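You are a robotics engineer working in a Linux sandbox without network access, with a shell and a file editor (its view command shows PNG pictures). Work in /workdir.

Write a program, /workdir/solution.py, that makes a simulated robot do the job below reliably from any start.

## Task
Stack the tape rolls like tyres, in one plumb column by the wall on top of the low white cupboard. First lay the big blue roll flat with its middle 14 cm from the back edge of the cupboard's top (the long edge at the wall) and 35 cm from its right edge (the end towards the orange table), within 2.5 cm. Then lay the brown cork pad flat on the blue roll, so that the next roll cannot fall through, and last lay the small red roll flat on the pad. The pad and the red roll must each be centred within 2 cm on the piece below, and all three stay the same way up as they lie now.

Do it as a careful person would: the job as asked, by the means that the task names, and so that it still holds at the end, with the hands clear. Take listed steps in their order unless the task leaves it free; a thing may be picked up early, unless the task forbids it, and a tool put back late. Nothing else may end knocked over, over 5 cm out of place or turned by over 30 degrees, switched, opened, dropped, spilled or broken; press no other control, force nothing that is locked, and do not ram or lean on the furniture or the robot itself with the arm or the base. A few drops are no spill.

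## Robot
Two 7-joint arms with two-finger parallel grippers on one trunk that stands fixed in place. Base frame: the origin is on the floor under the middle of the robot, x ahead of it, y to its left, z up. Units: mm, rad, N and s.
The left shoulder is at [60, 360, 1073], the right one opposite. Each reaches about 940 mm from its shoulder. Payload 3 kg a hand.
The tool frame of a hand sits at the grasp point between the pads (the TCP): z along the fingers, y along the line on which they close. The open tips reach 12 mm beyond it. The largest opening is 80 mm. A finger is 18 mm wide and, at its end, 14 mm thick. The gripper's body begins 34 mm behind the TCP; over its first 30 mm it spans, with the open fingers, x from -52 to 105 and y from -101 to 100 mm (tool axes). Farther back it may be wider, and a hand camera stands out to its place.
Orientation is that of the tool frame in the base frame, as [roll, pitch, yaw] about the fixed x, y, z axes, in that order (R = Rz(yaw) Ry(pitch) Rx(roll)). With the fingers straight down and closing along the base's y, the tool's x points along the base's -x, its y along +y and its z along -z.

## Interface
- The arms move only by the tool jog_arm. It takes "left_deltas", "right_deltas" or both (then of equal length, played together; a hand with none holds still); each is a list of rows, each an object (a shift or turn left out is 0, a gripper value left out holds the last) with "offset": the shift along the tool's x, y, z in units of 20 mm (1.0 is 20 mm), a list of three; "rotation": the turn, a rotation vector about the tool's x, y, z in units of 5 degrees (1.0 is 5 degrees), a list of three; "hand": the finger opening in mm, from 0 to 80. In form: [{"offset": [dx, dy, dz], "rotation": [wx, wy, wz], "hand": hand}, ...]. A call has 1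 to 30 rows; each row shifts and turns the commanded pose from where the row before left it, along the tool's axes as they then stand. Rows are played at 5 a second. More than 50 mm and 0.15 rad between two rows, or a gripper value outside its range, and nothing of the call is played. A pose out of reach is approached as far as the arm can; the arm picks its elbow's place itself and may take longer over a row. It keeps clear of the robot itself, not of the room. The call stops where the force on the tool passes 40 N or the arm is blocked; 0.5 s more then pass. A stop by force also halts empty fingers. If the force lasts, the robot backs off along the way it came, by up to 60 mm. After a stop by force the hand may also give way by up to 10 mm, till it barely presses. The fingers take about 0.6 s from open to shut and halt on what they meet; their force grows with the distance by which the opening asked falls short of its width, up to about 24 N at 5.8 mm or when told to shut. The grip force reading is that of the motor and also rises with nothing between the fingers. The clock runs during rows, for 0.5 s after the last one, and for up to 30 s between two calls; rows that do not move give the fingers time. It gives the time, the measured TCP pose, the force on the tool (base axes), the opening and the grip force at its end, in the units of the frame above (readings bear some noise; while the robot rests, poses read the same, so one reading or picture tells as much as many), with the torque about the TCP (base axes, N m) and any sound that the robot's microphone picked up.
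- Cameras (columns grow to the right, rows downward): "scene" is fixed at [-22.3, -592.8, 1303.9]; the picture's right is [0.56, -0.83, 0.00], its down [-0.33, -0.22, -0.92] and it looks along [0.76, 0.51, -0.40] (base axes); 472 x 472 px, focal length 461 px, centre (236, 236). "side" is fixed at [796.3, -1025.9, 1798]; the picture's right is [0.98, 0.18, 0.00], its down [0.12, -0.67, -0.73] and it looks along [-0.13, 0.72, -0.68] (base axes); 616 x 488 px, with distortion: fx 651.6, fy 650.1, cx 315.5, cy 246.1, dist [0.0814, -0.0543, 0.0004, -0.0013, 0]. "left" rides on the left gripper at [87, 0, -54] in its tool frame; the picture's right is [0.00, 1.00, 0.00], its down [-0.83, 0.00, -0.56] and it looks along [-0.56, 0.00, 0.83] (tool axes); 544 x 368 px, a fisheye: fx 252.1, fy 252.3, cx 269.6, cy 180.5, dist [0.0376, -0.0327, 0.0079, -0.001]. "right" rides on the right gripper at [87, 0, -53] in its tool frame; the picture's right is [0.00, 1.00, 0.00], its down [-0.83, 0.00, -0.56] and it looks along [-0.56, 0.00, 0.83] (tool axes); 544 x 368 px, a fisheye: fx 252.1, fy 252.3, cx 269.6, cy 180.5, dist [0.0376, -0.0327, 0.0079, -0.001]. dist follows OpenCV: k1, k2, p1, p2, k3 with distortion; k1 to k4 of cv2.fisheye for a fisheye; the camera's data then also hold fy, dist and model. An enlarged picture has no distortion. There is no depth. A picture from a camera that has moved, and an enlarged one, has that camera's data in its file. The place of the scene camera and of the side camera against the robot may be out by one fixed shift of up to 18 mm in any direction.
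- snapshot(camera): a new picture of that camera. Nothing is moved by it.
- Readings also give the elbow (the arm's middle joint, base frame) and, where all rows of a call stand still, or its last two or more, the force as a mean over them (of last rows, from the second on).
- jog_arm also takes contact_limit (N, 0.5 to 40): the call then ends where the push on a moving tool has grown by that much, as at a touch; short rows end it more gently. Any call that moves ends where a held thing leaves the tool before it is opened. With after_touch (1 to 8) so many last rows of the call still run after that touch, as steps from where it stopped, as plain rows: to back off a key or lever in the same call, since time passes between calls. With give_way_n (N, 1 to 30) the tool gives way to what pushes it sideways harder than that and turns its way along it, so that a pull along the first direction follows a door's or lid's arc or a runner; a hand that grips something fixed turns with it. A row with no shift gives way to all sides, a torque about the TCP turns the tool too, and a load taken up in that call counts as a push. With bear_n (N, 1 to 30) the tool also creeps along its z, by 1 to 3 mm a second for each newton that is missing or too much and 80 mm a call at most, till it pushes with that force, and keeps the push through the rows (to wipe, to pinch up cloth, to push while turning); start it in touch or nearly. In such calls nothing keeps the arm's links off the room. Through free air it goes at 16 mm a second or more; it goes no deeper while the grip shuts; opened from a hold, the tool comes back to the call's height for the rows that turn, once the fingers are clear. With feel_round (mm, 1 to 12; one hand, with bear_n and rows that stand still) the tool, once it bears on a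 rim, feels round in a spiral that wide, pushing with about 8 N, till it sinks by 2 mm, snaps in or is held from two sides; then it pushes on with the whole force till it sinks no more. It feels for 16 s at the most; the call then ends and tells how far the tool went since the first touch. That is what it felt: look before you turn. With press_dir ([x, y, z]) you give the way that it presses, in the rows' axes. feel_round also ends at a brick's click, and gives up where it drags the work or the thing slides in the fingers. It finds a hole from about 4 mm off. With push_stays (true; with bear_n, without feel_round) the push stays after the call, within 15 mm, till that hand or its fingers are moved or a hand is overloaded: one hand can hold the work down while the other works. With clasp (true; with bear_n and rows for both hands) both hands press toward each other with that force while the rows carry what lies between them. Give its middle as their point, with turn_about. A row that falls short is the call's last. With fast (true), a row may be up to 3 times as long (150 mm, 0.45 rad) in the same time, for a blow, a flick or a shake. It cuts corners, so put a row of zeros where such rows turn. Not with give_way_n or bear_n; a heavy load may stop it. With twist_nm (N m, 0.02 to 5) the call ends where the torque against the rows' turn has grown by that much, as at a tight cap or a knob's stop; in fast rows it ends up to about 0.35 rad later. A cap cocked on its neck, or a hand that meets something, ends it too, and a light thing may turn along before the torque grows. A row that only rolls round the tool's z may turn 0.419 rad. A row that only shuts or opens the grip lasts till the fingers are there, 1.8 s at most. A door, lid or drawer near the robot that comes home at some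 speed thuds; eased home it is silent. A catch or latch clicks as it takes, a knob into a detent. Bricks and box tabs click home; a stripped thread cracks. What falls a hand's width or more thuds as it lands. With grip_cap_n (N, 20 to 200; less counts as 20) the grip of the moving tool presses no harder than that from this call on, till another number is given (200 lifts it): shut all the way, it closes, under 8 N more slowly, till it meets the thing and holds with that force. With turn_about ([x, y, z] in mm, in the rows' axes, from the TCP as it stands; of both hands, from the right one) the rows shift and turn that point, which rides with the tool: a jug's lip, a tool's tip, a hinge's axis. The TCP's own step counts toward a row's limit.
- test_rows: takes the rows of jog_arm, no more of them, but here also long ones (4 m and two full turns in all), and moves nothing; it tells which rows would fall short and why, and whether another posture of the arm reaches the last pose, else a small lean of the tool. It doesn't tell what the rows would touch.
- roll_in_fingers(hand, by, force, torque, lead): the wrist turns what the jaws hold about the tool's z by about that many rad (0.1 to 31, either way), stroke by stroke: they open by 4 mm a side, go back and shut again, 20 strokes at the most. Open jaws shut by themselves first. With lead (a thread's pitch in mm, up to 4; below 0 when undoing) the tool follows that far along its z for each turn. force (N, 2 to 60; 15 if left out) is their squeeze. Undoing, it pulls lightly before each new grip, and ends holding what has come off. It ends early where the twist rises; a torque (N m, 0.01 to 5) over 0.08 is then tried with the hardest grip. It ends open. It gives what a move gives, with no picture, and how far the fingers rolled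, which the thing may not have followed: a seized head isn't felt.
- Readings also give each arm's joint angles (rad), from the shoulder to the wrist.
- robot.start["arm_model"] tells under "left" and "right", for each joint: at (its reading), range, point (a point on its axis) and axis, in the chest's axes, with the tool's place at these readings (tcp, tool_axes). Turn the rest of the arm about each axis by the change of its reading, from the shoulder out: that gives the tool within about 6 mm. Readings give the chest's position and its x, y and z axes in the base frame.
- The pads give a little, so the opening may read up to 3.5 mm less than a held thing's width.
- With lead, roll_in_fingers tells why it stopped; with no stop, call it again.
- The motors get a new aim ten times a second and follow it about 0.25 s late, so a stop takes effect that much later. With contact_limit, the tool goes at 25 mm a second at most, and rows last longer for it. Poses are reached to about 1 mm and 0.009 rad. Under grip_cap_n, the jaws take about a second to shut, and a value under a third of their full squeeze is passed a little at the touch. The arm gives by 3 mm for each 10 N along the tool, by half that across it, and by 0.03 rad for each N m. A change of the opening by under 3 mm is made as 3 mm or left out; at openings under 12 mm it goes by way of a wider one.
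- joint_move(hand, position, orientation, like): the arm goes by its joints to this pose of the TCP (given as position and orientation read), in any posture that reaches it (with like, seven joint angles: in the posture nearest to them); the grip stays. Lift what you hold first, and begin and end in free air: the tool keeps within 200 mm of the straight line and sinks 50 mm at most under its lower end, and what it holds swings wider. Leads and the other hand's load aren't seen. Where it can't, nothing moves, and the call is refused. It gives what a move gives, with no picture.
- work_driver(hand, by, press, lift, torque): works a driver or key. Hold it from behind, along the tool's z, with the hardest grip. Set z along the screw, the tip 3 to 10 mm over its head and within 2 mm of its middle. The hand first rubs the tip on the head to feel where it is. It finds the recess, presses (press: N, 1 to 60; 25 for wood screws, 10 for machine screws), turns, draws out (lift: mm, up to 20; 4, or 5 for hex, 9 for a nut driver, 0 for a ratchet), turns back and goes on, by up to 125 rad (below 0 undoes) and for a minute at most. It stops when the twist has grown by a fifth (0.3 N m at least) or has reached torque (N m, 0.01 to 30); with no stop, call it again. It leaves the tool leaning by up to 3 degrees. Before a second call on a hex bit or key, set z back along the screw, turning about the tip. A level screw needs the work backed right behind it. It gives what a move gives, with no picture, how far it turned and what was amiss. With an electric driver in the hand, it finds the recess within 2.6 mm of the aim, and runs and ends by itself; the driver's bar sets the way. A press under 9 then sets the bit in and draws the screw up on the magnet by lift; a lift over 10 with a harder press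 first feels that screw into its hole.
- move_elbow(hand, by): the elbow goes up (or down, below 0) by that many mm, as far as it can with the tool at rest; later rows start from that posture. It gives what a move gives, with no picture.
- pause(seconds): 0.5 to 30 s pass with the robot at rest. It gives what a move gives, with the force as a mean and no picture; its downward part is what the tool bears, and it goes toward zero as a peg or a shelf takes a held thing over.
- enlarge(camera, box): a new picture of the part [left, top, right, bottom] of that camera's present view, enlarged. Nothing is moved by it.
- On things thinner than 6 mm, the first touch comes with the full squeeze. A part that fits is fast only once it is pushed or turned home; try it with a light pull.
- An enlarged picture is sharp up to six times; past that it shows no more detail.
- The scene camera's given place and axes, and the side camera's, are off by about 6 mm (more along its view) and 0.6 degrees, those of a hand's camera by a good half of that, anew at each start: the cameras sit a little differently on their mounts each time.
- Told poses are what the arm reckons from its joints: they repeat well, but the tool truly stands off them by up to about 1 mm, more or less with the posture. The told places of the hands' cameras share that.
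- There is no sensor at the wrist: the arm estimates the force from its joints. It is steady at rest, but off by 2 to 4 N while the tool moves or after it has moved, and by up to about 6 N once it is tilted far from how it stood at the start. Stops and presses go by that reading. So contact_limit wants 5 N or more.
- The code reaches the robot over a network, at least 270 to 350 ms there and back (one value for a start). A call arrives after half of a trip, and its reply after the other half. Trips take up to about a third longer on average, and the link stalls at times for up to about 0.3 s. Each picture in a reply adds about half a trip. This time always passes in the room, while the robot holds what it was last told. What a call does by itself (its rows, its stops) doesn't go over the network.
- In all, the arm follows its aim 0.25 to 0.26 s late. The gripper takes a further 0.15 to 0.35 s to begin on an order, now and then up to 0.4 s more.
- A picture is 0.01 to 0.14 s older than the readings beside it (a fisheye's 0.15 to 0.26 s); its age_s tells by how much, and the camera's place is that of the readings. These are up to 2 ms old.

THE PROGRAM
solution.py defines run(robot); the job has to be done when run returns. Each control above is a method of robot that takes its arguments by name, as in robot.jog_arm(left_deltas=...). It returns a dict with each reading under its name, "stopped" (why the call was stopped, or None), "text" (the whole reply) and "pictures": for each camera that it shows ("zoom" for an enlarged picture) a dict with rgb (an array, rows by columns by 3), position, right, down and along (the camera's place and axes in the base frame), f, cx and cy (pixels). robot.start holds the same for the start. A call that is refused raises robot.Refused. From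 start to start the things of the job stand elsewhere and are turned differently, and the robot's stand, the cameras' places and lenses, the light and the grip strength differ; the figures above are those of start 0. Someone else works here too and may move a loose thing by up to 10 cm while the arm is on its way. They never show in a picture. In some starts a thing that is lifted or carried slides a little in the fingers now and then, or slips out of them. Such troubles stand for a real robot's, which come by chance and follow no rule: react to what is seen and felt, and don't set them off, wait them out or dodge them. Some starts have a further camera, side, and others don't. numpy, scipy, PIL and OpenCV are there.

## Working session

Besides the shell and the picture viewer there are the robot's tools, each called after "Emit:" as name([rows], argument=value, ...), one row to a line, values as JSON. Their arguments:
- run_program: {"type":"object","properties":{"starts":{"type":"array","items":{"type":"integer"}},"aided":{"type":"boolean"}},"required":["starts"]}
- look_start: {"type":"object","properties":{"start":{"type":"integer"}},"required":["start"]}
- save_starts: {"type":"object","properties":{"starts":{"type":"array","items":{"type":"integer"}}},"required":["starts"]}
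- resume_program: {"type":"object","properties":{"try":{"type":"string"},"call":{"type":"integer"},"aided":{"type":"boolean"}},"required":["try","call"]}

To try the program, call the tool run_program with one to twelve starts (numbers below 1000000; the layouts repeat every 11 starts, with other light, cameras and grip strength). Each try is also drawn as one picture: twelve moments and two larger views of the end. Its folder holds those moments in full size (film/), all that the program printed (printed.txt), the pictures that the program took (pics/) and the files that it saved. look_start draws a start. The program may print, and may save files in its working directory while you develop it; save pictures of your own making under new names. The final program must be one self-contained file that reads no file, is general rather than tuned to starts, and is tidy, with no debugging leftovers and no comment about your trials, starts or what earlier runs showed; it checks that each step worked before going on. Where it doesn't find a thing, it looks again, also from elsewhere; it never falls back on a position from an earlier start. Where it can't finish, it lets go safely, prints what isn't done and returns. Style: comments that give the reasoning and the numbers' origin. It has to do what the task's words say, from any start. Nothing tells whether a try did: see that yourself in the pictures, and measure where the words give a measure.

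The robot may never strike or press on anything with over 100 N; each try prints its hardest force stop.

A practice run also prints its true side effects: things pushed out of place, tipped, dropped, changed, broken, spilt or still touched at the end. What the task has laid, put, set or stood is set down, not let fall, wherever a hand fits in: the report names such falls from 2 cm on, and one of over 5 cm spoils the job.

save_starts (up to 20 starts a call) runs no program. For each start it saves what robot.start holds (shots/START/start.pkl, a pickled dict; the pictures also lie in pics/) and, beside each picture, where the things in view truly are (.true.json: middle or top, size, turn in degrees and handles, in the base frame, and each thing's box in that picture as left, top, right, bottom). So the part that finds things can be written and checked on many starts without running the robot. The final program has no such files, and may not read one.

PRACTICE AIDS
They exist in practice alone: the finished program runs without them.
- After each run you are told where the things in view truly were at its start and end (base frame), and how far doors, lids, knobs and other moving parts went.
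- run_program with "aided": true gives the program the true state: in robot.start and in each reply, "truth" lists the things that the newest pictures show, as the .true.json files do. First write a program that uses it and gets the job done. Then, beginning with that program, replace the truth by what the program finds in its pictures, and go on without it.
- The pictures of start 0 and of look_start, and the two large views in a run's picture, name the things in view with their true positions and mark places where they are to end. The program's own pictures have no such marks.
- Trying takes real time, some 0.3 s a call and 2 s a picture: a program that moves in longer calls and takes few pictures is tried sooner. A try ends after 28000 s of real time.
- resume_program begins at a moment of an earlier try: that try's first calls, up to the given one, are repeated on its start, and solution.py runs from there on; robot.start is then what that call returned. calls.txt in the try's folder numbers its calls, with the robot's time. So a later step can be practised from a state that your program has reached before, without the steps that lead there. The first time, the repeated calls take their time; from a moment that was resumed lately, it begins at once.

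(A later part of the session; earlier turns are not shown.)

```bash
cd /workdir && sed -n 862,960p dev/src.py; ls runs
```

```text
    def take(self, piece, destination):
        """Grip the piece; gives the pose in which to set it down, or None if it isn't gripped well."""
        looked = False
        for _ in range(6):
            where = self.places[piece]
            if tilt(where) > 0.9:
                raise GiveUp(f"the {piece.name} stands on edge, and which side was up can't be told")
            if (plan := self.plan(piece, destination)) is None:
                raise GiveUp(f"the hand can't get round the {piece.name}")
            grasp, end = plan
            # The fingers go down square to the piece, from where their tips just clear it.
            tips = within(where, hand_corners(grasp, piece.opening))[:, 2].min()
            above = nudged(grasp, where[:3, 2] * (piece.half[2] - tips + LOOK_GAP))
            if looked and near(self.arm.aim, above, 6, 0.1):
                break
            # The piece may be moved while the hand is on its way, so only a look from here counts.
            if not self.travel(above) or not (looked := self.sight(piece, [self.view()])):
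                return None
        else:
            return None

        if piece.opening < FULL_OPENING:
            self.arm.set_fingers(piece.opening)
        self.arm.follow([above, nudged(above, where[:3, 2] * (5 - LOOK_GAP))])
        self.arm.feel(grasp)
        if near(self.arm.aim, grasp, 4, 0.05):
            self.arm.set_fingers(0)
            if self.arm.holds(piece) and self.see_held(piece, self.view()) and near(self.places[piece], where, 12, 0.4):
                return end
            self.held = None
            self.arm.set_fingers(piece.opening)
        self.arm.move(above, 8)
        return None

    def see_held(self, piece, view):
        """Measure how the piece sits in the fingers: held is (piece, the hand's pose in its frame)."""
        guess = self.places[piece] if self.held is None else self.arm.aim @ np.linalg.inv(self.held[1])
        where = fit(piece, [view], guess, lean=True)
        if match(piece, [view], where) < GOOD_MATCH:
            return False
        self.places[piece], self.held = where, (piece, np.linalg.inv(where) @ self.arm.aim)
        view.hide(piece, where)
        return True

    def carry(self, piece, end):
        """Carry the held piece to just above that pose; False if it slipped or the arm was stopped."""
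        grip = self.held[1]
        first, *others = self.route(piece, grip, self.arm.aim @ np.linalg.inv(grip), end)
        poses = line([self.arm.aim, first], 10) + line([first, *others], 25)
        return self.arm.follow(poses) and self.arm.holds(piece)

    def centre(self, piece, end):
        """The piece may have slid in the fingers, and the one below may have been moved: look, and
        bring the piece level and over its place. False if that place is gone."""
        view = self.view()
        self.see_held(piece, view)
        middle = end[:3, 3]
        if middle[2] - piece.half[2] > self.top.level + 5:
            below = PIECES[PIECES.index(piece) - 1]
            seen = fit(below, [view], levelled(self.places[below]), height_spread=1.0)
            if match(below, [view], seen) < 0.6 or apart(seen[:3, 3], middle) > 20:
                return False
            middle = seen[:3, 3]
        grip = self.held[1]
        where = self.arm.aim @ np.linalg.inv(grip)
        target = pose((*middle[:2], where[2, 3]), levelled(where)[:3, :3]) @ grip
        self.arm.move(self.top.off_wall(target), 10)
        return True

    def let_go(self):
        """Set down what the hand holds on whatever is below it, and draw the fingers clear."""
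        if self.held and self.arm.holds(self.held[0]):
            piece, grip = self.held
            drop = piece.foot(self.arm.aim @ np.linalg.inv(grip)) - self.top.level
            self.arm.feel(nudged(self.arm.aim, -(drop + 6) * UP))
            self.places[piece] = self.arm.aim @ np.linalg.inv(grip)
            self.arm.set_fingers(piece.opening)
        self.held = None
        self.arm.move(nudged(self.arm.aim, 30 * UP), 8)


def run(robot):
    job = Job(robot)
    try:
        job.do()
        print("Done: the blue roll, the cork pad and the red roll stand in one column.")
    except (GiveUp, robot.Refused) as trouble:
        if job.held:
            job.let_go()
        print(f"Stopped: {trouble}. Not in place: {', '.join(piece.name for piece in job.undone())}.")
002_start0
003_start0
003_start1
003_start10
004_start21
005_start22
005_start23
005_start24
005_start25
005_start26
005_start27
005_start28
005_start29
005_start30
005_start31
005_start32
005_start5
006_start33
006_start41
```

Emit:
run_program(starts=[44,45,46,47,48,49,50,51,53,54])

```text
start 44: the program ran to its end; ended at 123 s after 67 calls; force stops 0; side effects: none; picture: runs/007_start44/film.png
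truly, at the start (base frame, mm): masking tape middle [651.0, -256.0, 812.0], turned 92.0 degrees; cupboard top top [748.0, -60.0, 800.0], turned -90.0 degrees; cork pad middle [679.0, -129.0, 809.0], turned 161.0 degrees; insulating tape middle [634.0, 15.0, 809.0], turned -59.0 degrees; square plywood template middle [675.0, 164.0, 802.0], turned -97.0 degrees; rubber stamp middle [848.0, -380.0, 839.0], turned -90.0 degrees; top left parts cabinet drawer middle [851.0, -644.0, 1008.0], slid to 0.0 (shut 0.0, open 125.0); second left parts cabinet drawer middle [851.0, -644.0, 935.0], slid to 0.0 (shut 0.0, open 125.0)
truly, at the end (base frame, mm): masking tape middle [810.0, -110.0, 812.0], turned 91.0 degrees; cupboard top top [748.0, -60.0, 800.0], turned -90.0 degrees; cork pad middle [810.0, -110.0, 834.0], turned 161.0 degrees; insulating tape middle [810.0, -110.0, 852.0], turned -59.0 degrees; rubber stamp middle [848.0, -380.0, 839.0], turned -90.0 degrees; top left parts cabinet drawer middle [851.0, -644.0, 1008.0], slid to 0.0 (shut 0.0, open 125.0); second left parts cabinet drawer middle [851.0, -644.0, 935.0], slid to 0.0 (shut 0.0, open 125.0)
truly, parts that move: top left parts cabinet drawer slides from 0 (shut) to 125 (open) mm: 0 at the start, 0 to 0 on the way, 0 at the end; second left parts cabinet drawer slides from 0 (shut) to 125 (open) mm: 0 at the start, 0 to 0 on the way, 0 at the end; third left parts cabinet drawer slides from 0 (shut) to 125 (open) mm: 0 at the start, 0 to 0 on the way, 0 at the end; bottom left parts cabinet drawer slides from 0 (shut) to 125 (open) mm: 0 at the start, 0 to 0 on the way, 0 at the end; right cupboard door turns from 0 (shut) to 108 (open) degrees: 0 at the start, 0 to 0 on the way, 0 at the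 end; left cupboard door turns from 0 (shut) to 108 (open) degrees: 0 at the start, 0 to 0 on the way, 0 at the end
Done: the blue roll, the cork pad and the red roll stand in one column.
steps: ['blue', 'cork', 'red']

start 45: the program ran to its end; ended at 166 s after 86 calls; force stops 0; side effects: none; picture: runs/007_start45/film.png
truly, at the start (base frame, mm): masking tape middle [334.0, -367.0, 812.0], turned -16.0 degrees; cupboard top top [448.0, -60.0, 800.0], turned -90.0 degrees; cork pad middle [352.0, -86.0, 809.0], turned 95.0 degrees; insulating tape middle [449.0, -238.0, 809.0], turned 153.0 degrees; rubber stamp middle [548.0, -380.0, 839.0], turned -90.0 degrees; top left parts cabinet drawer middle [551.0, -644.0, 1008.0], slid to 0.0 (shut 0.0, open 125.0); second left parts cabinet drawer middle [551.0, -644.0, 935.0], slid to 0.0 (shut 0.0, open 125.0); third left parts cabinet drawer middle [551.0, -644.0, 862.0], slid to 0.0 (shut 0.0, open 125.0); square plywood template middle [375.0, 84.0, 802.0], turned -97.0 degrees; bottom left parts cabinet drawer middle [551.0, -644.0, 789.0], slid to 0.0 (shut 0.0, open 125.0); blue paper square middle [360.0, -690.0, 760.0], its own corners [[283.0, -598.0, 760.0], [268.0, -767.0, 761.0], [437.0, -782.0, 761.0], [452.0, -613.0, 760.0]], 100% lying open; top second parts cabinet drawer middle [551.0, -741.0, 1008.0], slid to 0.0 (shut 0.0, open 125.0); second second parts cabinet drawer middle [551.0, -741.0, 935.0], slid to 0.0 (shut 0.0, open 125.0); third second parts cabinet drawer middle [551.0, -741.0, 862.0], slid to 0.0 (shut 0.0, open 125.0)
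truly, at the end (base frame, mm): masking tape middle [508.0, -111.0, 812.0], turned -63.0 degrees; cupboard top top [448.0, -60.0, 800.0], turned -90.0 degrees; cork pad middle [508.0, -111.0, 834.0], turned 96.0 degrees; insulating tape middle [508.0, -112.0, 852.0], turned 153.0 degrees; rubber stamp middle [548.0, -380.0, 839.0], turned -90.0 degrees; top left parts cabinet drawer middle [551.0, -644.0, 1008.0], slid to 0.0 (shut 0.0, open 125.0); second left parts cabinet drawer middle [551.0, -644.0, 935.0], slid to 0.0 (shut 0.0, open 125.0)
truly, parts that move: top left parts cabinet drawer slides from 0 (shut) to 125 (open) mm: 0 at the start, 0 to 0 on the way, 0 at the end; second left parts cabinet drawer slides from 0 (shut) to 125 (open) mm: 0 at the start, 0 to 0 on the way, 0 at the end; third left parts cabinet drawer slides from 0 (shut) to 125 (open) mm: 0 at the start, 0 to 0 on the way, 0 at the end; bottom left parts cabinet drawer slides from 0 (shut) to 125 (open) mm: 0 at the start, 0 to 0 on the way, 0 at the end; top second parts cabinet drawer slides from 0 (shut) to 125 (open) mm: 0 at the start, 0 to 0 on the way, 0 at the end; second second parts cabinet drawer slides from 0 (shut) to 125 (open) mm: 0 at the start, 0 to 0 on the way, 0 at the end; third second parts cabinet drawer slides from 0 (shut) to 125 (open) mm: 0 at the start, 0 to 0 on the way, 0 at the end; bottom second parts cabinet drawer slides from 0 (shut) to 125 (open) mm: 0 at the start, 0 to 0 on the way, 0 at the end
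Done: the blue roll, the cork pad and the red roll stand in one column.
steps: ['blue', 'blue', 'cork', 'red']

start 46: the program ran to its end; ended at 127 s after 67 calls; force stops 0; side effects: none; picture: runs/007_start46/film.png
truly, at the start (base frame, mm): masking tape middle [516.0, -364.0, 812.0], turned 176.0 degrees; cupboard top top [648.0, -60.0, 800.0], turned -90.0 degrees; cork pad middle [582.0, -68.0, 809.0], turned 178.0 degrees; insulating tape middle [664.0, -261.0, 809.0], turned -3.0 degrees; square plywood template middle [575.0, 96.0, 802.0], turned -97.0 degrees; rubber stamp middle [748.0, -380.0, 839.0], turned -90.0 degrees
truly, at the end (base frame, mm): masking tape middle [705.0, -108.0, 812.0], turned 174.0 degrees; cupboard top top [648.0, -60.0, 800.0], turned -90.0 degrees; cork pad middle [705.0, -108.0, 834.0], turned 178.0 degrees; insulating tape middle [706.0, -108.0, 852.0], turned -3.0 degrees; rubber stamp middle [748.0, -380.0, 839.0], turned -90.0 degrees; top left parts cabinet drawer middle [751.0, -645.0, 1008.0], slid to 0.0 (shut 0.0, open 125.0); second left parts cabinet drawer middle [751.0, -645.0, 935.0], slid to 0.0 (shut 0.0, open 125.0)
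truly, parts that move: top left parts cabinet drawer slides from 0 (shut) to 125 (open) mm: 0 at the start, 0 to 0 on the way, 0 at the end; second left parts cabinet drawer slides from 0 (shut) to 125 (open) mm: 0 at the start, 0 to 0 on the way, 0 at the end; third left parts cabinet drawer slides from 0 (shut) to 125 (open) mm: 0 at the start, 0 to 0 on the way, 0 at the end; bottom left parts cabinet drawer slides from 0 (shut) to 125 (open) mm: 0 at the start, 0 to 0 on the way, 0 at the end; third second parts cabinet drawer slides from 0 (shut) to 125 (open) mm: 0 at the start, 0 to 0 on the way, 0 at the end; bottom second parts cabinet drawer slides from 0 (shut) to 125 (open) mm: 0 at the start, 0 to 0 on the way, 0 at the end; second second parts cabinet drawer slides from 0 (shut) to 125 (open) mm: 0 at the start, 0 to 0 on the way, 0 at the end; top second parts cabinet drawer slides from 0 (shut) to 125 (open) mm: 0 at the start, 0 to 0 on the way, 0 at the end
Done: the blue roll, the cork pad and the red roll stand in one column.
steps: ['blue', 'cork', 'red']

start 47: the program ran to its end; ended at 129 s after 73 calls; force stops 0; side effects: none; picture: runs/007_start47/film.png
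truly, at the start (base frame, mm): masking tape middle [368.0, -418.0, 812.0], turned -90.0 degrees; cupboard top top [448.0, -60.0, 800.0], turned -90.0 degrees; cork pad middle [415.0, -289.0, 809.0], turned 24.0 degrees; insulating tape middle [330.0, -171.0, 809.0], turned 127.0 degrees; top left parts cabinet drawer middle [551.0, -645.0, 1008.0], slid to 0.0 (shut 0.0, open 125.0); second left parts cabinet drawer middle [551.0, -645.0, 935.0], slid to 0.0 (shut 0.0, open 125.0); top second parts cabinet drawer middle [551.0, -742.0, 1008.0], slid to 0.0 (shut 0.0, open 125.0); third left parts cabinet drawer middle [551.0, -645.0, 862.0], slid to 0.0 (shut 0.0, open 125.0); second second parts cabinet drawer middle [551.0, -742.0, 935.0], slid to 0.0 (shut 0.0, open 125.0); blue paper square middle [360.0, -690.0, 760.0], its own corners [[283.0, -598.0, 760.0], [268.0, -767.0, 761.0], [437.0, -782.0, 761.0], [452.0, -613.0, 760.0]], 100% lying open; third second parts cabinet drawer middle [551.0, -742.0, 862.0], slid to 0.0 (shut 0.0, open 125.0); square plywood template middle [375.0, 57.0, 802.0], turned -97.0 degrees; bottom left parts cabinet drawer middle [551.0, -645.0, 789.0], slid to 0.0 (shut 0.0, open 125.0); top third parts cabinet drawer middle [551.0, -839.0, 1008.0], slid to 0.0 (shut 0.0, open 125.0); rubber stamp middle [548.0, -380.0, 839.0], turned -90.0 degrees; second third parts cabinet drawer middle [551.0, -839.0, 935.0], slid to 0.0 (shut 0.0, open 125.0)
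truly, at the end (base frame, mm): masking tape middle [502.0, -110.0, 812.0], turned -113.0 degrees; cupboard top top [448.0, -60.0, 800.0], turned -90.0 degrees; cork pad middle [502.0, -110.0, 834.0], turned 24.0 degrees; insulating tape middle [504.0, -109.0, 852.0], turned 127.0 degrees; rubber stamp middle [548.0, -380.0, 839.0], turned -90.0 degrees; top left parts cabinet drawer middle [551.0, -645.0, 1008.0], slid to 0.0 (shut 0.0, open 125.0); second left parts cabinet drawer middle [551.0, -645.0, 935.0], slid to 0.0 (shut 0.0, open 125.0)
truly, parts that move: top left parts cabinet drawer slides from 0 (shut) to 125 (open) mm: 0 at the start, 0 to 0 on the way, 0 at the end; second left parts cabinet drawer slides from 0 (shut) to 125 (open) mm: 0 at the start, 0 to 0 on the way, 0 at the end; top second parts cabinet drawer slides from 0 (shut) to 125 (open) mm: 0 at the start, 0 to 0 on the way, 0 at the end; third left parts cabinet drawer slides from 0 (shut) to 125 (open) mm: 0 at the start, 0 to 0 on the way, 0 at the end; second second parts cabinet drawer slides from 0 (shut) to 125 (open) mm: 0 at the start, 0 to 0 on the way, 0 at the end; third second parts cabinet drawer slides from 0 (shut) to 125 (open) mm: 0 at the start, 0 to 0 on the way, 0 at the end; bottom left parts cabinet drawer slides from 0 (shut) to 125 (open) mm: 0 at the start, 0 to 0 on the way, 0 at the end; top third parts cabinet drawer slides from 0 (shut) to 125 (open) mm: 0 at the start, 0 to 0 on the way, 0 at the end
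Done: the blue roll, the cork pad and the red roll stand in one column.
steps: ['blue', 'cork', 'red']

start 48: the program ran to its end; ended at 123 s after 67 calls; force stops 0; side effects: none; picture: runs/007_start48/film.png
truly, at the start (base frame, mm): masking tape middle [375.0, -392.0, 812.0], turned -4.0 degrees; cupboard top top [448.0, -110.0, 800.0], turned -90.0 degrees; cork pad middle [389.0, -257.0, 809.0], turned -77.0 degrees; insulating tape middle [362.0, -94.0, 809.0], turned -54.0 degrees; square plywood template middle [375.0, 72.0, 802.0], turned -97.0 degrees; top left parts cabinet drawer middle [551.0, -695.0, 1008.0], slid to 0.0 (shut 0.0, open 125.0); rubber stamp middle [548.0, -430.0, 839.0], turned -90.0 degrees; second left parts cabinet drawer middle [551.0, -695.0, 935.0], slid to 0.0 (shut 0.0, open 125.0); third left parts cabinet drawer middle [551.0, -695.0, 862.0], slid to 0.0 (shut 0.0, open 125.0); top second parts cabinet drawer middle [551.0, -792.0, 1008.0], slid to 0.0 (shut 0.0, open 125.0); blue paper square middle [360.0, -740.0, 760.0], its own corners [[283.0, -648.0, 760.0], [268.0, -817.0, 761.0], [437.0, -832.0, 761.0], [452.0, -663.0, 760.0]], 100% lying open
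truly, at the end (base frame, mm): masking tape middle [506.0, -161.0, 812.0], turned -5.0 degrees; cupboard top top [448.0, -110.0, 800.0], turned -90.0 degrees; cork pad middle [505.0, -161.0, 834.0], turned -100.0 degrees; insulating tape middle [506.0, -161.0, 852.0], turned -55.0 degrees; rubber stamp middle [548.0, -430.0, 839.0], turned -90.0 degrees; top left parts cabinet drawer middle [551.0, -695.0, 1008.0], slid to 0.0 (shut 0.0, open 125.0); second left parts cabinet drawer middle [551.0, -695.0, 935.0], slid to 0.0 (shut 0.0, open 125.0)
truly, parts that move: top left parts cabinet drawer slides from 0 (shut) to 125 (open) mm: 0 at the start, 0 to 0 on the way, 0 at the end; second left parts cabinet drawer slides from 0 (shut) to 125 (open) mm: 0 at the start, 0 to 0 on the way, 0 at the end; third left parts cabinet drawer slides from 0 (shut) to 125 (open) mm: 0 at the start, 0 to 0 on the way, 0 at the end; top second parts cabinet drawer slides from 0 (shut) to 125 (open) mm: 0 at the start, 0 to 0 on the way, 0 at the end; bottom left parts cabinet drawer slides from 0 (shut) to 125 (open) mm: 0 at the start, 0 to 0 on the way, 0 at the end; third second parts cabinet drawer slides from 0 (shut) to 125 (open) mm: 0 at the start, 0 to 0 on the way, 0 at the end; bottom second parts cabinet drawer slides from 0 (shut) to 125 (open) mm: 0 at the start, 0 to 0 on the way, 0 at the end; second second parts cabinet drawer slides from 0 (shut) to 125 (open) mm: 0 at the start, 0 to 0 on the way, 0 at the end
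Done: the blue roll, the cork pad and the red roll stand in one column.
steps: ['blue', 'cork', 'red']

start 49: the program ran to its end; ended at 129 s after 73 calls; force stops 0; side effects: none; picture: runs/007_start49/film.png
truly, at the start (base frame, mm): masking tape middle [514.0, -139.0, 812.0], turned 1.0 degrees; cupboard top top [448.0, -60.0, 800.0], turned -90.0 degrees; cork pad middle [345.0, -64.0, 809.0], turned -114.0 degrees; insulating tape middle [450.0, 71.0, 809.0], turned 97.0 degrees; rubber stamp middle [548.0, -380.0, 839.0], turned -90.0 degrees; top left parts cabinet drawer middle [551.0, -645.0, 1008.0], slid to 0.0 (shut 0.0, open 125.0); square plywood template middle [343.0, 235.0, 802.0], turned -97.0 degrees; second left parts cabinet drawer middle [551.0, -645.0, 935.0], slid to 0.0 (shut 0.0, open 125.0); third left parts cabinet drawer middle [551.0, -645.0, 862.0], slid to 0.0 (shut 0.0, open 125.0)
truly, at the end (base frame, mm): masking tape middle [506.0, -111.0, 812.0], turned 0.0 degrees; cupboard top top [448.0, -60.0, 800.0], turned -90.0 degrees; cork pad middle [506.0, -110.0, 834.0], turned -137.0 degrees; insulating tape middle [506.0, -109.0, 852.0], turned 97.0 degrees; rubber stamp middle [548.0, -380.0, 839.0], turned -90.0 degrees; top left parts cabinet drawer middle [551.0, -645.0, 1008.0], slid to 0.0 (shut 0.0, open 125.0); second left parts cabinet drawer middle [551.0, -645.0, 935.0], slid to 0.0 (shut 0.0, open 125.0)
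truly, parts that move: top left parts cabinet drawer slides from 0 (shut) to 125 (open) mm: 0 at the start, 0 to 0 on the way, 0 at the end; second left parts cabinet drawer slides from 0 (shut) to 125 (open) mm: 0 at the start, 0 to 0 on the way, 0 at the end; third left parts cabinet drawer slides from 0 (shut) to 125 (open) mm: 0 at the start, 0 to 0 on the way, 0 at the end; top second parts cabinet drawer slides from 0 (shut) to 125 (open) mm: 0 at the start, 0 to 0 on the way, 0 at the end; second second parts cabinet drawer slides from 0 (shut) to 125 (open) mm: 0 at the start, 0 to 0 on the way, 0 at the end; top third parts cabinet drawer slides from 0 (shut) to 125 (open) mm: 0 at the start, 0 to 0 on the way, 0 at the end; right cupboard door turns from 0 (shut) to 108 (open) degrees: 0 at the start, 0 to 0 on the way, 0 at the end; left cupboard door turns from 0 (shut) to 108 (open) degrees: 0 at the start, 0 to 0 on the way, 0 at the end
Done: the blue roll, the cork pad and the red roll stand in one column.
steps: ['blue', 'cork', 'red']

start 50: the program ran to its end; ended at 131 s after 75 calls; force stops 0; side effects: none; picture: runs/007_start50/film.png
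truly, at the start (base frame, mm): masking tape middle [400.0, -342.0, 812.0], turned 90.0 degrees; cupboard top top [498.0, -60.0, 800.0], turned -90.0 degrees; cork pad middle [436.0, -167.0, 809.0], turned 118.0 degrees; insulating tape middle [360.0, -55.0, 809.0], turned -72.0 degrees; square plywood template middle [425.0, 174.0, 802.0], turned -97.0 degrees; rubber stamp middle [598.0, -380.0, 839.0], turned -90.0 degrees; top left parts cabinet drawer middle [601.0, -644.0, 1008.0], slid to 0.0 (shut 0.0, open 125.0); second left parts cabinet drawer middle [601.0, -644.0, 935.0], slid to 0.0 (shut 0.0, open 125.0); third left parts cabinet drawer middle [601.0, -644.0, 862.0], slid to 0.0 (shut 0.0, open 125.0); top second parts cabinet drawer middle [601.0, -741.0, 1008.0], slid to 0.0 (shut 0.0, open 125.0); blue paper square middle [410.0, -690.0, 760.0], its own corners [[333.0, -598.0, 760.0], [318.0, -767.0, 761.0], [487.0, -782.0, 761.0], [502.0, -613.0, 760.0]], 100% lying open; second second parts cabinet drawer middle [601.0, -741.0, 935.0], slid to 0.0 (shut 0.0, open 125.0)
truly, at the end (base frame, mm): masking tape middle [554.0, -109.0, 812.0], turned 89.0 degrees; cupboard top top [498.0, -60.0, 800.0], turned -90.0 degrees; cork pad middle [555.0, -109.0, 834.0], turned 140.0 degrees; insulating tape middle [556.0, -109.0, 852.0], turned -73.0 degrees; rubber stamp middle [598.0, -380.0, 839.0], turned -90.0 degrees; top left parts cabinet drawer middle [601.0, -644.0, 1008.0], slid to 0.0 (shut 0.0, open 125.0); second left parts cabinet drawer middle [601.0, -644.0, 935.0], slid to 0.0 (shut 0.0, open 125.0)
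truly, parts that move: top left parts cabinet drawer slides from 0 (shut) to 125 (open) mm: 0 at the start, 0 to 0 on the way, 0 at the end; second left parts cabinet drawer slides from 0 (shut) to 125 (open) mm: 0 at the start, 0 to 0 on the way, 0 at the end; third left parts cabinet drawer slides from 0 (shut) to 125 (open) mm: 0 at the start, 0 to 0 on the way, 0 at the end; top second parts cabinet drawer slides from 0 (shut) to 125 (open) mm: 0 at the start, 0 to 0 on the way, 0 at the end; second second parts cabinet drawer slides from 0 (shut) to 125 (open) mm: 0 at the start, 0 to 0 on the way, 0 at the end; bottom left parts cabinet drawer slides from 0 (shut) to 125 (open) mm: 0 at the start, 0 to 0 on the way, 0 at the end; third second parts cabinet drawer slides from 0 (shut) to 125 (open) mm: 0 at the start, 0 to 0 on the way, 0 at the end; bottom second parts cabinet drawer slides from 0 (shut) to 125 (open) mm: 0 at the start, 0 to 0 on the way, 0 at the end
Done: the blue roll, the cork pad and the red roll stand in one column.
steps: ['blue', 'cork', 'red']

start 51: the program ran to its end; ended at 121 s after 69 calls; force stops 0; side effects: none; picture: runs/007_start51/film.png
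truly, at the start (base frame, mm): masking tape middle [477.0, -228.0, 812.0], turned -8.0 degrees; cupboard top top [448.0, -110.0, 800.0], turned -90.0 degrees; cork pad middle [370.0, -54.0, 809.0], turned 92.0 degrees; insulating tape middle [357.0, 44.0, 809.0], turned -21.0 degrees; rubber stamp middle [548.0, -430.0, 839.0], turned -90.0 degrees; square plywood template middle [342.0, 185.0, 802.0], turned -97.0 degrees; top left parts cabinet drawer middle [551.0, -694.0, 1008.0], slid to 0.0 (shut 0.0, open 125.0); second left parts cabinet drawer middle [551.0, -694.0, 935.0], slid to 0.0 (shut 0.0, open 125.0); third left parts cabinet drawer middle [551.0, -694.0, 862.0], slid to 0.0 (shut 0.0, open 125.0); bottom left parts cabinet drawer middle [551.0, -694.0, 789.0], slid to 0.0 (shut 0.0, open 125.0); top second parts cabinet drawer middle [551.0, -792.0, 1008.0], slid to 0.0 (shut 0.0, open 125.0); second second parts cabinet drawer middle [551.0, -792.0, 935.0], slid to 0.0 (shut 0.0, open 125.0)
truly, at the end (base frame, mm): masking tape middle [594.0, -196.0, 812.0], turned 22.0 degrees; cupboard top top [448.0, -110.0, 800.0], turned -90.0 degrees; cork pad middle [503.0, -162.0, 809.0], turned 90.0 degrees; insulating tape middle [357.0, 44.0, 809.0], turned -21.0 degrees; rubber stamp middle [548.0, -430.0, 839.0], turned -90.0 degrees; square plywood template middle [342.0, 185.0, 802.0], turned -97.0 degrees
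truly, parts that move: top left parts cabinet drawer slides from 0 (shut) to 125 (open) mm: 0 at the start, 0 to 0 on the way, 0 at the end; second left parts cabinet drawer slides from 0 (shut) to 125 (open) mm: 0 at the start, 0 to 0 on the way, 0 at the end; third left parts cabinet drawer slides from 0 (shut) to 125 (open) mm: 0 at the start, 0 to 0 on the way, 0 at the end; bottom left parts cabinet drawer slides from 0 (shut) to 125 (open) mm: 0 at the start, 0 to 0 on the way, 0 at the end; top second parts cabinet drawer slides from 0 (shut) to 125 (open) mm: 0 at the start, 0 to 0 on the way, 0 at the end; second second parts cabinet drawer slides from 0 (shut) to 125 (open) mm: 0 at the start, 0 to 0 on the way, 0 at the end; left cupboard door turns from 0 (shut) to 108 (open) degrees: 0 at the start, 0 to 0 on the way, 0 at the end
Stopped: the hand can't get round the cork pad. Not in place: blue roll, cork pad, red roll.
steps: ['blue', 'cork', 'cork', 'cork']

start 53: the program ran to its end; ended at 129 s after 71 calls; force stops 0; side effects: none; picture: runs/007_start53/film.png
truly, at the start (base frame, mm): masking tape middle [483.0, -464.0, 812.0], turned 89.0 degrees; cupboard top top [498.0, -110.0, 800.0], turned -90.0 degrees; cork pad middle [422.0, -317.0, 809.0], turned -108.0 degrees; insulating tape middle [408.0, -114.0, 809.0], turned -170.0 degrees; square plywood template middle [425.0, 23.0, 802.0], turned -97.0 degrees; top left parts cabinet drawer middle [601.0, -694.0, 1008.0], slid to 0.0 (shut 0.0, open 125.0); rubber stamp middle [598.0, -430.0, 839.0], turned -90.0 degrees; second left parts cabinet drawer middle [601.0, -694.0, 935.0], slid to 0.0 (shut 0.0, open 125.0); third left parts cabinet drawer middle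 [601.0, -694.0, 862.0], slid to 0.0 (shut 0.0, open 125.0); top second parts cabinet drawer middle [601.0, -792.0, 1008.0], slid to 0.0 (shut 0.0, open 125.0); blue paper square middle [410.0, -740.0, 760.0], its own corners [[333.0, -648.0, 760.0], [318.0, -817.0, 761.0], [487.0, -832.0, 761.0], [502.0, -663.0, 760.0]], 100% lying open
truly, at the end (base frame, mm): masking tape middle [560.0, -164.0, 812.0], turned 82.0 degrees; cupboard top top [498.0, -110.0, 800.0], turned -90.0 degrees; cork pad middle [560.0, -164.0, 834.0], turned -108.0 degrees; insulating tape middle [561.0, -162.0, 852.0], turned -170.0 degrees; rubber stamp middle [598.0, -430.0, 839.0], turned -90.0 degrees; top left parts cabinet drawer middle [601.0, -694.0, 1008.0], slid to 0.0 (shut 0.0, open 125.0); second left parts cabinet drawer middle [601.0, -694.0, 935.0], slid to 0.0 (shut 0.0, open 125.0)
truly, parts that move: top left parts cabinet drawer slides from 0 (shut) to 125 (open) mm: 0 at the start, 0 to 0 on the way, 0 at the end; second left parts cabinet drawer slides from 0 (shut) to 125 (open) mm: 0 at the start, 0 to 0 on the way, 0 at the end; third left parts cabinet drawer slides from 0 (shut) to 125 (open) mm: 0 at the start, 0 to 0 on the way, 0 at the end; top second parts cabinet drawer slides from 0 (shut) to 125 (open) mm: 0 at the start, 0 to 0 on the way, 0 at the end; bottom left parts cabinet drawer slides from 0 (shut) to 125 (open) mm: 0 at the start, 0 to 0 on the way, 0 at the end; third second parts cabinet drawer slides from 0 (shut) to 125 (open) mm: 0 at the start, 0 to 0 on the way, 0 at the end; bottom second parts cabinet drawer slides from 0 (shut) to 125 (open) mm: 0 at the start, 0 to 0 on the way, 0 at the end; second second parts cabinet drawer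 slides from 0 (shut) to 125 (open) mm: 0 at the start, 0 to 0 on the way, 0 at the end
Done: the blue roll, the cork pad and the red roll stand in one column.
steps: ['blue', 'cork', 'red']

start 54: the program ran to its end; ended at 121 s after 68 calls; force stops 0; side effects: none; picture: runs/007_start54/film.png
truly, at the start (base frame, mm): masking tape middle [444.0, -246.0, 812.0], turned -20.0 degrees; cupboard top top [448.0, -60.0, 800.0], turned -90.0 degrees; cork pad middle [322.0, -240.0, 809.0], turned 95.0 degrees; insulating tape middle [372.0, -107.0, 809.0], turned -17.0 degrees; square plywood template middle [375.0, 111.0, 802.0], turned -97.0 degrees; rubber stamp middle [548.0, -380.0, 839.0], turned -90.0 degrees; top left parts cabinet drawer middle [551.0, -644.0, 1008.0], slid to 0.0 (shut 0.0, open 125.0); second left parts cabinet drawer middle [551.0, -644.0, 935.0], slid to 0.0 (shut 0.0, open 125.0); third left parts cabinet drawer middle [551.0, -644.0, 862.0], slid to 0.0 (shut 0.0, open 125.0); top second parts cabinet drawer middle [551.0, -741.0, 1008.0], slid to 0.0 (shut 0.0, open 125.0); second second parts cabinet drawer middle [551.0, -741.0, 935.0], slid to 0.0 (shut 0.0, open 125.0)
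truly, at the end (base frame, mm): masking tape middle [508.0, -110.0, 812.0], turned -18.0 degrees; cupboard top top [448.0, -60.0, 800.0], turned -90.0 degrees; cork pad middle [507.0, -110.0, 834.0], turned 94.0 degrees; insulating tape middle [508.0, -110.0, 852.0], turned -17.0 degrees; rubber stamp middle [548.0, -380.0, 839.0], turned -90.0 degrees; top left parts cabinet drawer middle [551.0, -644.0, 1008.0], slid to 0.0 (shut 0.0, open 125.0); second left parts cabinet drawer middle [551.0, -644.0, 935.0], slid to 0.0 (shut 0.0, open 125.0)
truly, parts that move: top left parts cabinet drawer slides from 0 (shut) to 125 (open) mm: 0 at the start, 0 to 0 on the way, 0 at the end; second left parts cabinet drawer slides from 0 (shut) to 125 (open) mm: 0 at the start, 0 to 0 on the way, 0 at the end; third left parts cabinet drawer slides from 0 (shut) to 125 (open) mm: 0 at the start, 0 to 0 on the way, 0 at the end; top second parts cabinet drawer slides from 0 (shut) to 125 (open) mm: 0 at the start, 0 to 0 on the way, 0 at the end; second second parts cabinet drawer slides from 0 (shut) to 125 (open) mm: 0 at the start, 0 to 0 on the way, 0 at the end; bottom left parts cabinet drawer slides from 0 (shut) to 125 (open) mm: 0 at the start, 0 to 0 on the way, 0 at the end; right cupboard door turns from 0 (shut) to 108 (open) degrees: 0 at the start, 0 to 0 on the way, 0 at the end
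Done: the blue roll, the cork pad and the red roll stand in one column.
steps: ['blue', 'cork', 'red']
```

```bash
cd /workdir && cut -c1-260 runs/007_start51/trace.txt | sed -n 14,200p
```

```text
  sight [0.3s] blue roll True [ 477.3 -229.7  812.5] h0 t0
  bystanders [0.0s] 1184 pts; tall [ 528.2 -472.4  816.1] [ 584.7 -391.9  900.1]
  find_top [1.8s] [ 649.6 -512.8  799.8] h0 t0 422.0 800.0 goal [ 509.6 -162.8  812.3]
  next_step [0.0s] ===== blue roll -> [ 509.6 -162.8  812.3]
  plan [0.5s] [ 465.1 -184.1  817. ] h15 lean0 -> [ 509.6 -162.8  812.3] h0 t0
      13 jog_arm 13 t 21.0 [465.3, -183.8, 852.6] F [0.2, -0.8, 1.8] w 79.9 q3 -0.232  right joints allow a turn about the tool's z of: [2.094, -3.84]
      14 snapshot
  sight [0.1s] blue roll True [ 507.4 -279.9  812.9] h-0 t0
  plan [0.5s] [ 495.2 -234.3  817.4] h15 lean0 -> [ 509.6 -162.8  812.3] h-0 t0
      16 jog_arm 10 t 25.1 [495.6, -234.0, 852.5] F [1.3, -0.3, 1.2] w 79.9 q3 -0.272  right joints allow a turn about the tool's z of: [2.793, -3.665]
      17 snapshot
  sight [0.1s] blue roll True [ 508.  -279.7  812.8] h-0 t0
  plan [0.5s] [ 495.8 -234.1  817.3] h15 lean0 -> [ 509.6 -162.8  812.3] h-0 t0
      19 jog_arm 2 t 28.0 [495.5, -234.0, 852.8] F [1.3, -0.2, 1.1] w 43.9 q3 -0.272  right joints allow a turn about the tool's z of: [2.793, -3.665]
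      20 jog_arm 2 t 29.2 [495.6, -234.0, 842.6] F [1.2, -0.9, 1.0] w 43.9 q3 -0.321  right joints allow a turn about the tool's z of: [2.793, -4.363]
      21 jog_arm 17 t 33.4 [495.9, -233.7, 816.6] F [0.8, -0.7, 1.4] w 43.9 q3 -0.279  right joints allow a turn about the tool's z of: [2.793, -4.363]
      22 jog_arm 2 t 35.0 [495.9, -233.7, 816.7] F [1.0, -0.8, 1.5] w 17.3 q3 -0.279  right joints allow a turn about the tool's z of: [2.793, -4.363]
      23 snapshot
  see_held [0.1s] blue roll True [ 509.1 -278.4  812.5] h-0 t0 grip [-13.4  44.3   5. ]
  route [0.0s] [(495, -234, 837), (495, -190, 837), (496, -147, 837)]
      24 jog_arm 11 t 38.5 [496.4, -118.7, 836.4] F [0.5, -1.3, -0.7] w 17.3 q3 -0.223  right joints allow a turn about the tool's z of: [2.618, -4.538]
      25 snapshot
  see_held [0.0s] blue roll True [ 509.5 -163.1  832.2] h-0 t0 grip [-13.2  44.7   5.1]
      26 jog_arm 1 t 40.0 [497.1, -117.7, 836.8] F [1.3, -1.1, -1.0] w 17.3 q3 -0.223  right joints allow a turn about the tool's z of: [2.618, -4.538]
  centre [0.1s] True
      27 jog_arm 18 t 44.2 [496.9, -118.5, 817.0] F [1.2, -0.6, 1.9] w 17.3 q3 -0.204 STOP stopped in row 17 (right hand): the force on the tool changed by as much as was asked; the commanded pose now lies on the row's line, as far along as the tool got right 
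      28 jog_arm 2 t 45.8 [496.9, -118.4, 816.9] F [1.3, -0.5, 1.8] w 44.3 q3 -0.204  right joints allow a turn about the tool's z of: [2.618, -4.538]
      29 jog_arm 4 t 47.4 [496.5, -118.4, 846.5] F [0.7, -0.6, 0.7] w 44.3 q3 -0.227  right joints allow a turn about the tool's z of: [2.618, -4.538]
      30 jog_arm 12 t 50.5 [378.3, -84.1, 1149.6] F [0.3, -1.2, 0.4] w 44.3 q3 -0.134  right joints allow a turn about the tool's z of: [1.396, -5.411]
      31 jog_arm 2 t 52.1 [378.5, -84.2, 1149.4] F [0.4, -1.5, 0.7] w 79.9 q3 -0.136  right joints allow a turn about the tool's z of: [1.396, -5.411]
      32 snapshot
      33 jog_arm 8 t 54.9 [378.6, -364.4, 1148.3] F [-0.7, 0.0, 1.0] w 79.9 q3 -0.445  right joints allow a turn about the tool's z of: [3.316, -4.712]
      34 joint_move 0 t 56.8 [379.6, -362.7, 1150.0] F [-0.1, -0.6, 1.1] w 79.9 q3 0.0  
      35 snapshot
  sight [0.1s] red roll True [357.6  43.9 808.1] h0 t0
  sight [0.0s] cork pad True [370.6 -54.9 808.7] h91 t0
  sight [0.1s] blue roll True [ 510.1 -163.7  811.9] h-0 t0
  bystanders [0.0s] 1102 pts; tall [ 531.6 -472.8  815.8] [ 579.6 -392.8  899.8]
  next_step [0.0s] ===== cork pad -> [ 510.1 -163.7  833.8]
  plan [0.2s] [370.6 -54.9 816.7] h91 lean0 -> [ 510.1 -163.7  833.8] h91 t0
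      37 jog_arm 20 t 62.8 [370.8, -54.6, 844.9] F [0.8, -1.5, 1.7] w 79.9 q3 0.222  right joints allow a turn about the tool's z of: [2.967, -3.491]
      38 snapshot
  sight [0.0s] cork pad True [371.4 -55.3 809.5] h92 t0
  plan [0.1s] [371.4 -55.3 817.5] h92 lean0 -> [ 510.1 -163.7  833.8] h92 t0
      40 jog_arm 2 t 64.9 [371.9, -55.4, 835.3] F [-0.1, -2.2, 1.8] w 79.9 q3 0.215  right joints allow a turn about the tool's z of: [2.967, -3.665]
      41 jog_arm 12 t 68.1 [371.9, -56.0, 817.9] F [0.6, -1.3, 1.7] w 79.9 q3 0.195  right joints allow a turn about the tool's z of: [3.665, -3.665]
      42 jog_arm 2 t 70.2 [372.0, -56.1, 818.0] F [0.7, -1.3, 1.8] w 69.1 q3 0.194  right joints allow a turn about the tool's z of: [3.665, -3.665]
      43 snapshot
  see_held [0.0s] cork pad True [373.  -55.7 809.2] h92 t0 grip [0.5 1.7 8.3]
  route [0.1s] [(371, -55, 837), (379, -95, 837), (398, -127, 853), (439, -140, 853), (480, -154, 853)]
      44 jog_arm 17 t 72.6 [377.2, -84.2, 838.0] F [0.1, -0.2, 2.9] w 19.1 q3 0.211 STOP stopped in row 6 (right hand): the held thing left the tool; the commanded pose is now the measured one right joints allow a turn about the tool's z of: [2.967, -3.491] st
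      45 jog_arm 4 t 74.2 [377.1, -84.4, 868.2] F [-0.1, -0.6, 1.7] w 0.0 q3 0.23  right joints allow a turn about the tool's z of: [2.967, -2.793]
      46 jog_arm 19 t 78.8 [379.1, -83.2, 1149.9] F [1.5, -0.5, -0.5] w 0.0 q3 0.339  right joints allow a turn about the tool's z of: [2.443, -4.363]
      47 jog_arm 2 t 80.8 [379.0, -83.2, 1149.8] F [1.4, -0.7, -0.3] w 79.9 q3 0.337  right joints allow a turn about the tool's z of: [2.443, -4.363]
      48 snapshot
      49 jog_arm 8 t 83.6 [379.8, -363.5, 1149.7] F [1.2, 0.6, -0.2] w 79.9 q3 -0.073  right joints allow a turn about the tool's z of: [3.316, -4.712]
      50 snapshot
  sight [0.1s] red roll True [357.7  43.4 808.3] h0 t0
  sight [0.0s] cork pad True [372.1 -60.  809. ] h92 t0
  sight [0.1s] blue roll True [ 510.  -163.8  812. ] h-0 t0
  bystanders [0.0s] 1102 pts; tall [ 531.6 -472.8  815.8] [ 579.6 -392.8  899.8]
  next_step [0.0s] ===== cork pad -> [ 510.  -163.8  833.8]
  plan [0.2s] [372.1 -60.  817. ] h92 lean0 -> [ 510.  -163.8  833.8] h92 t0
      52 jog_arm 20 t 89.6 [371.7, -60.1, 844.8] F [0.8, -0.3, 1.8] w 79.9 q3 0.127  right joints allow a turn about the tool's z of: [2.967, -2.967]
      53 snapshot
  sight [0.0s] cork pad True [372.9 -59.7 809.3] h91 t0
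  plan [0.1s] [372.9 -59.7 817.3] h91 lean0 -> [ 510.  -163.8  833.8] h91 t0
      55 jog_arm 2 t 91.7 [373.0, -59.8, 835.0] F [0.3, -0.9, 1.7] w 79.9 q3 0.124  right joints allow a turn about the tool's z of: [3.665, -3.491]
      56 jog_arm 12 t 94.8 [373.0, -60.0, 817.1] F [-0.1, -1.3, 2.3] w 79.9 q3 0.113  right joints allow a turn about the tool's z of: [3.665, -3.665]
      57 jog_arm 2 t 96.9 [372.9, -60.0, 817.4] F [0.2, -2.0, 1.5] w 69.1 q3 0.11  right joints allow a turn about the tool's z of: [3.665, -3.665]
      58 snapshot
  see_held [0.0s] cork pad True [374.  -60.  809.6] h92 t0 grip [0.4 1.1 7.7]
  route [0.1s] [(372, -59, 836), (406, -85, 852), (440, -111, 852), (474, -137, 852), (508, -163, 852)]
      59 jog_arm 14 t 101.1 [504.7, -162.8, 851.4] F [-10.4, 1.1, 2.7] w 68.8 q3 0.024  right joints allow a turn about the tool's z of: [4.014, -2.618]
      60 jog_arm 27 t 104.3 [504.4, -163.1, 837.8] F [-0.9, -1.6, 2.6] w 68.8 q3 0.019 STOP stopped in row 12 (right hand): the force on the tool changed by as much as was asked; the commanded pose now lies on the row's line, as far along as the tool got right
      61 jog_arm 2 t 105.7 [504.5, -162.9, 837.8] F [0.7, -1.4, 2.1] w 79.9 q3 0.019  right joints allow a turn about the tool's z of: [4.014, -3.142]
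      62 jog_arm 4 t 107.3 [505.0, -163.0, 867.1] F [1.3, -0.8, 0.1] w 79.9 q3 0.024  right joints allow a turn about the tool's z of: [3.316, -2.618]
      63 jog_arm 19 t 111.9 [381.4, -83.2, 1150.0] F [0.3, -1.1, -0.6] w 79.9 q3 0.262  right joints allow a turn about the tool's z of: [1.571, -4.363]
      64 snapshot
      65 jog_arm 8 t 114.7 [381.2, -363.4, 1149.9] F [0.8, 0.7, 1.5] w 79.9 q3 -0.145  right joints allow a turn about the tool's z of: [3.316, -4.712]
      66 snapshot
  sight [0.1s] red roll True [356.8  43.7 807.8] h0 t0
  sight [0.0s] cork pad True [ 503.6 -163.3  809.1] h91 t0
  sight [0.3s] blue roll True [ 594.4 -197.6  812.4] h0 t0
  bystanders [0.0s] 1103 pts; tall [ 531.6 -472.8  815.8] [ 579.6 -392.8  899.8]
  next_step [0.0s] ===== cork pad -> [ 367.6 -232.8  808.8]
  plan [0.1s] [ 503.3 -143.3  817.1] h91 lean0 -> [ 367.6 -232.8  808.8] h91 t0
      68 jog_arm 20 t 120.8 [503.8, -143.4, 845.0] F [0.6, -0.3, 3.5] w 79.9 q3 -0.093  right joints allow a turn about the tool's z of: [3.84, -3.142]
      69 snapshot
  sight [0.0s] cork pad True [ 504.9 -163.5  809.1] h90 t0
  plan [0.0s] None
```

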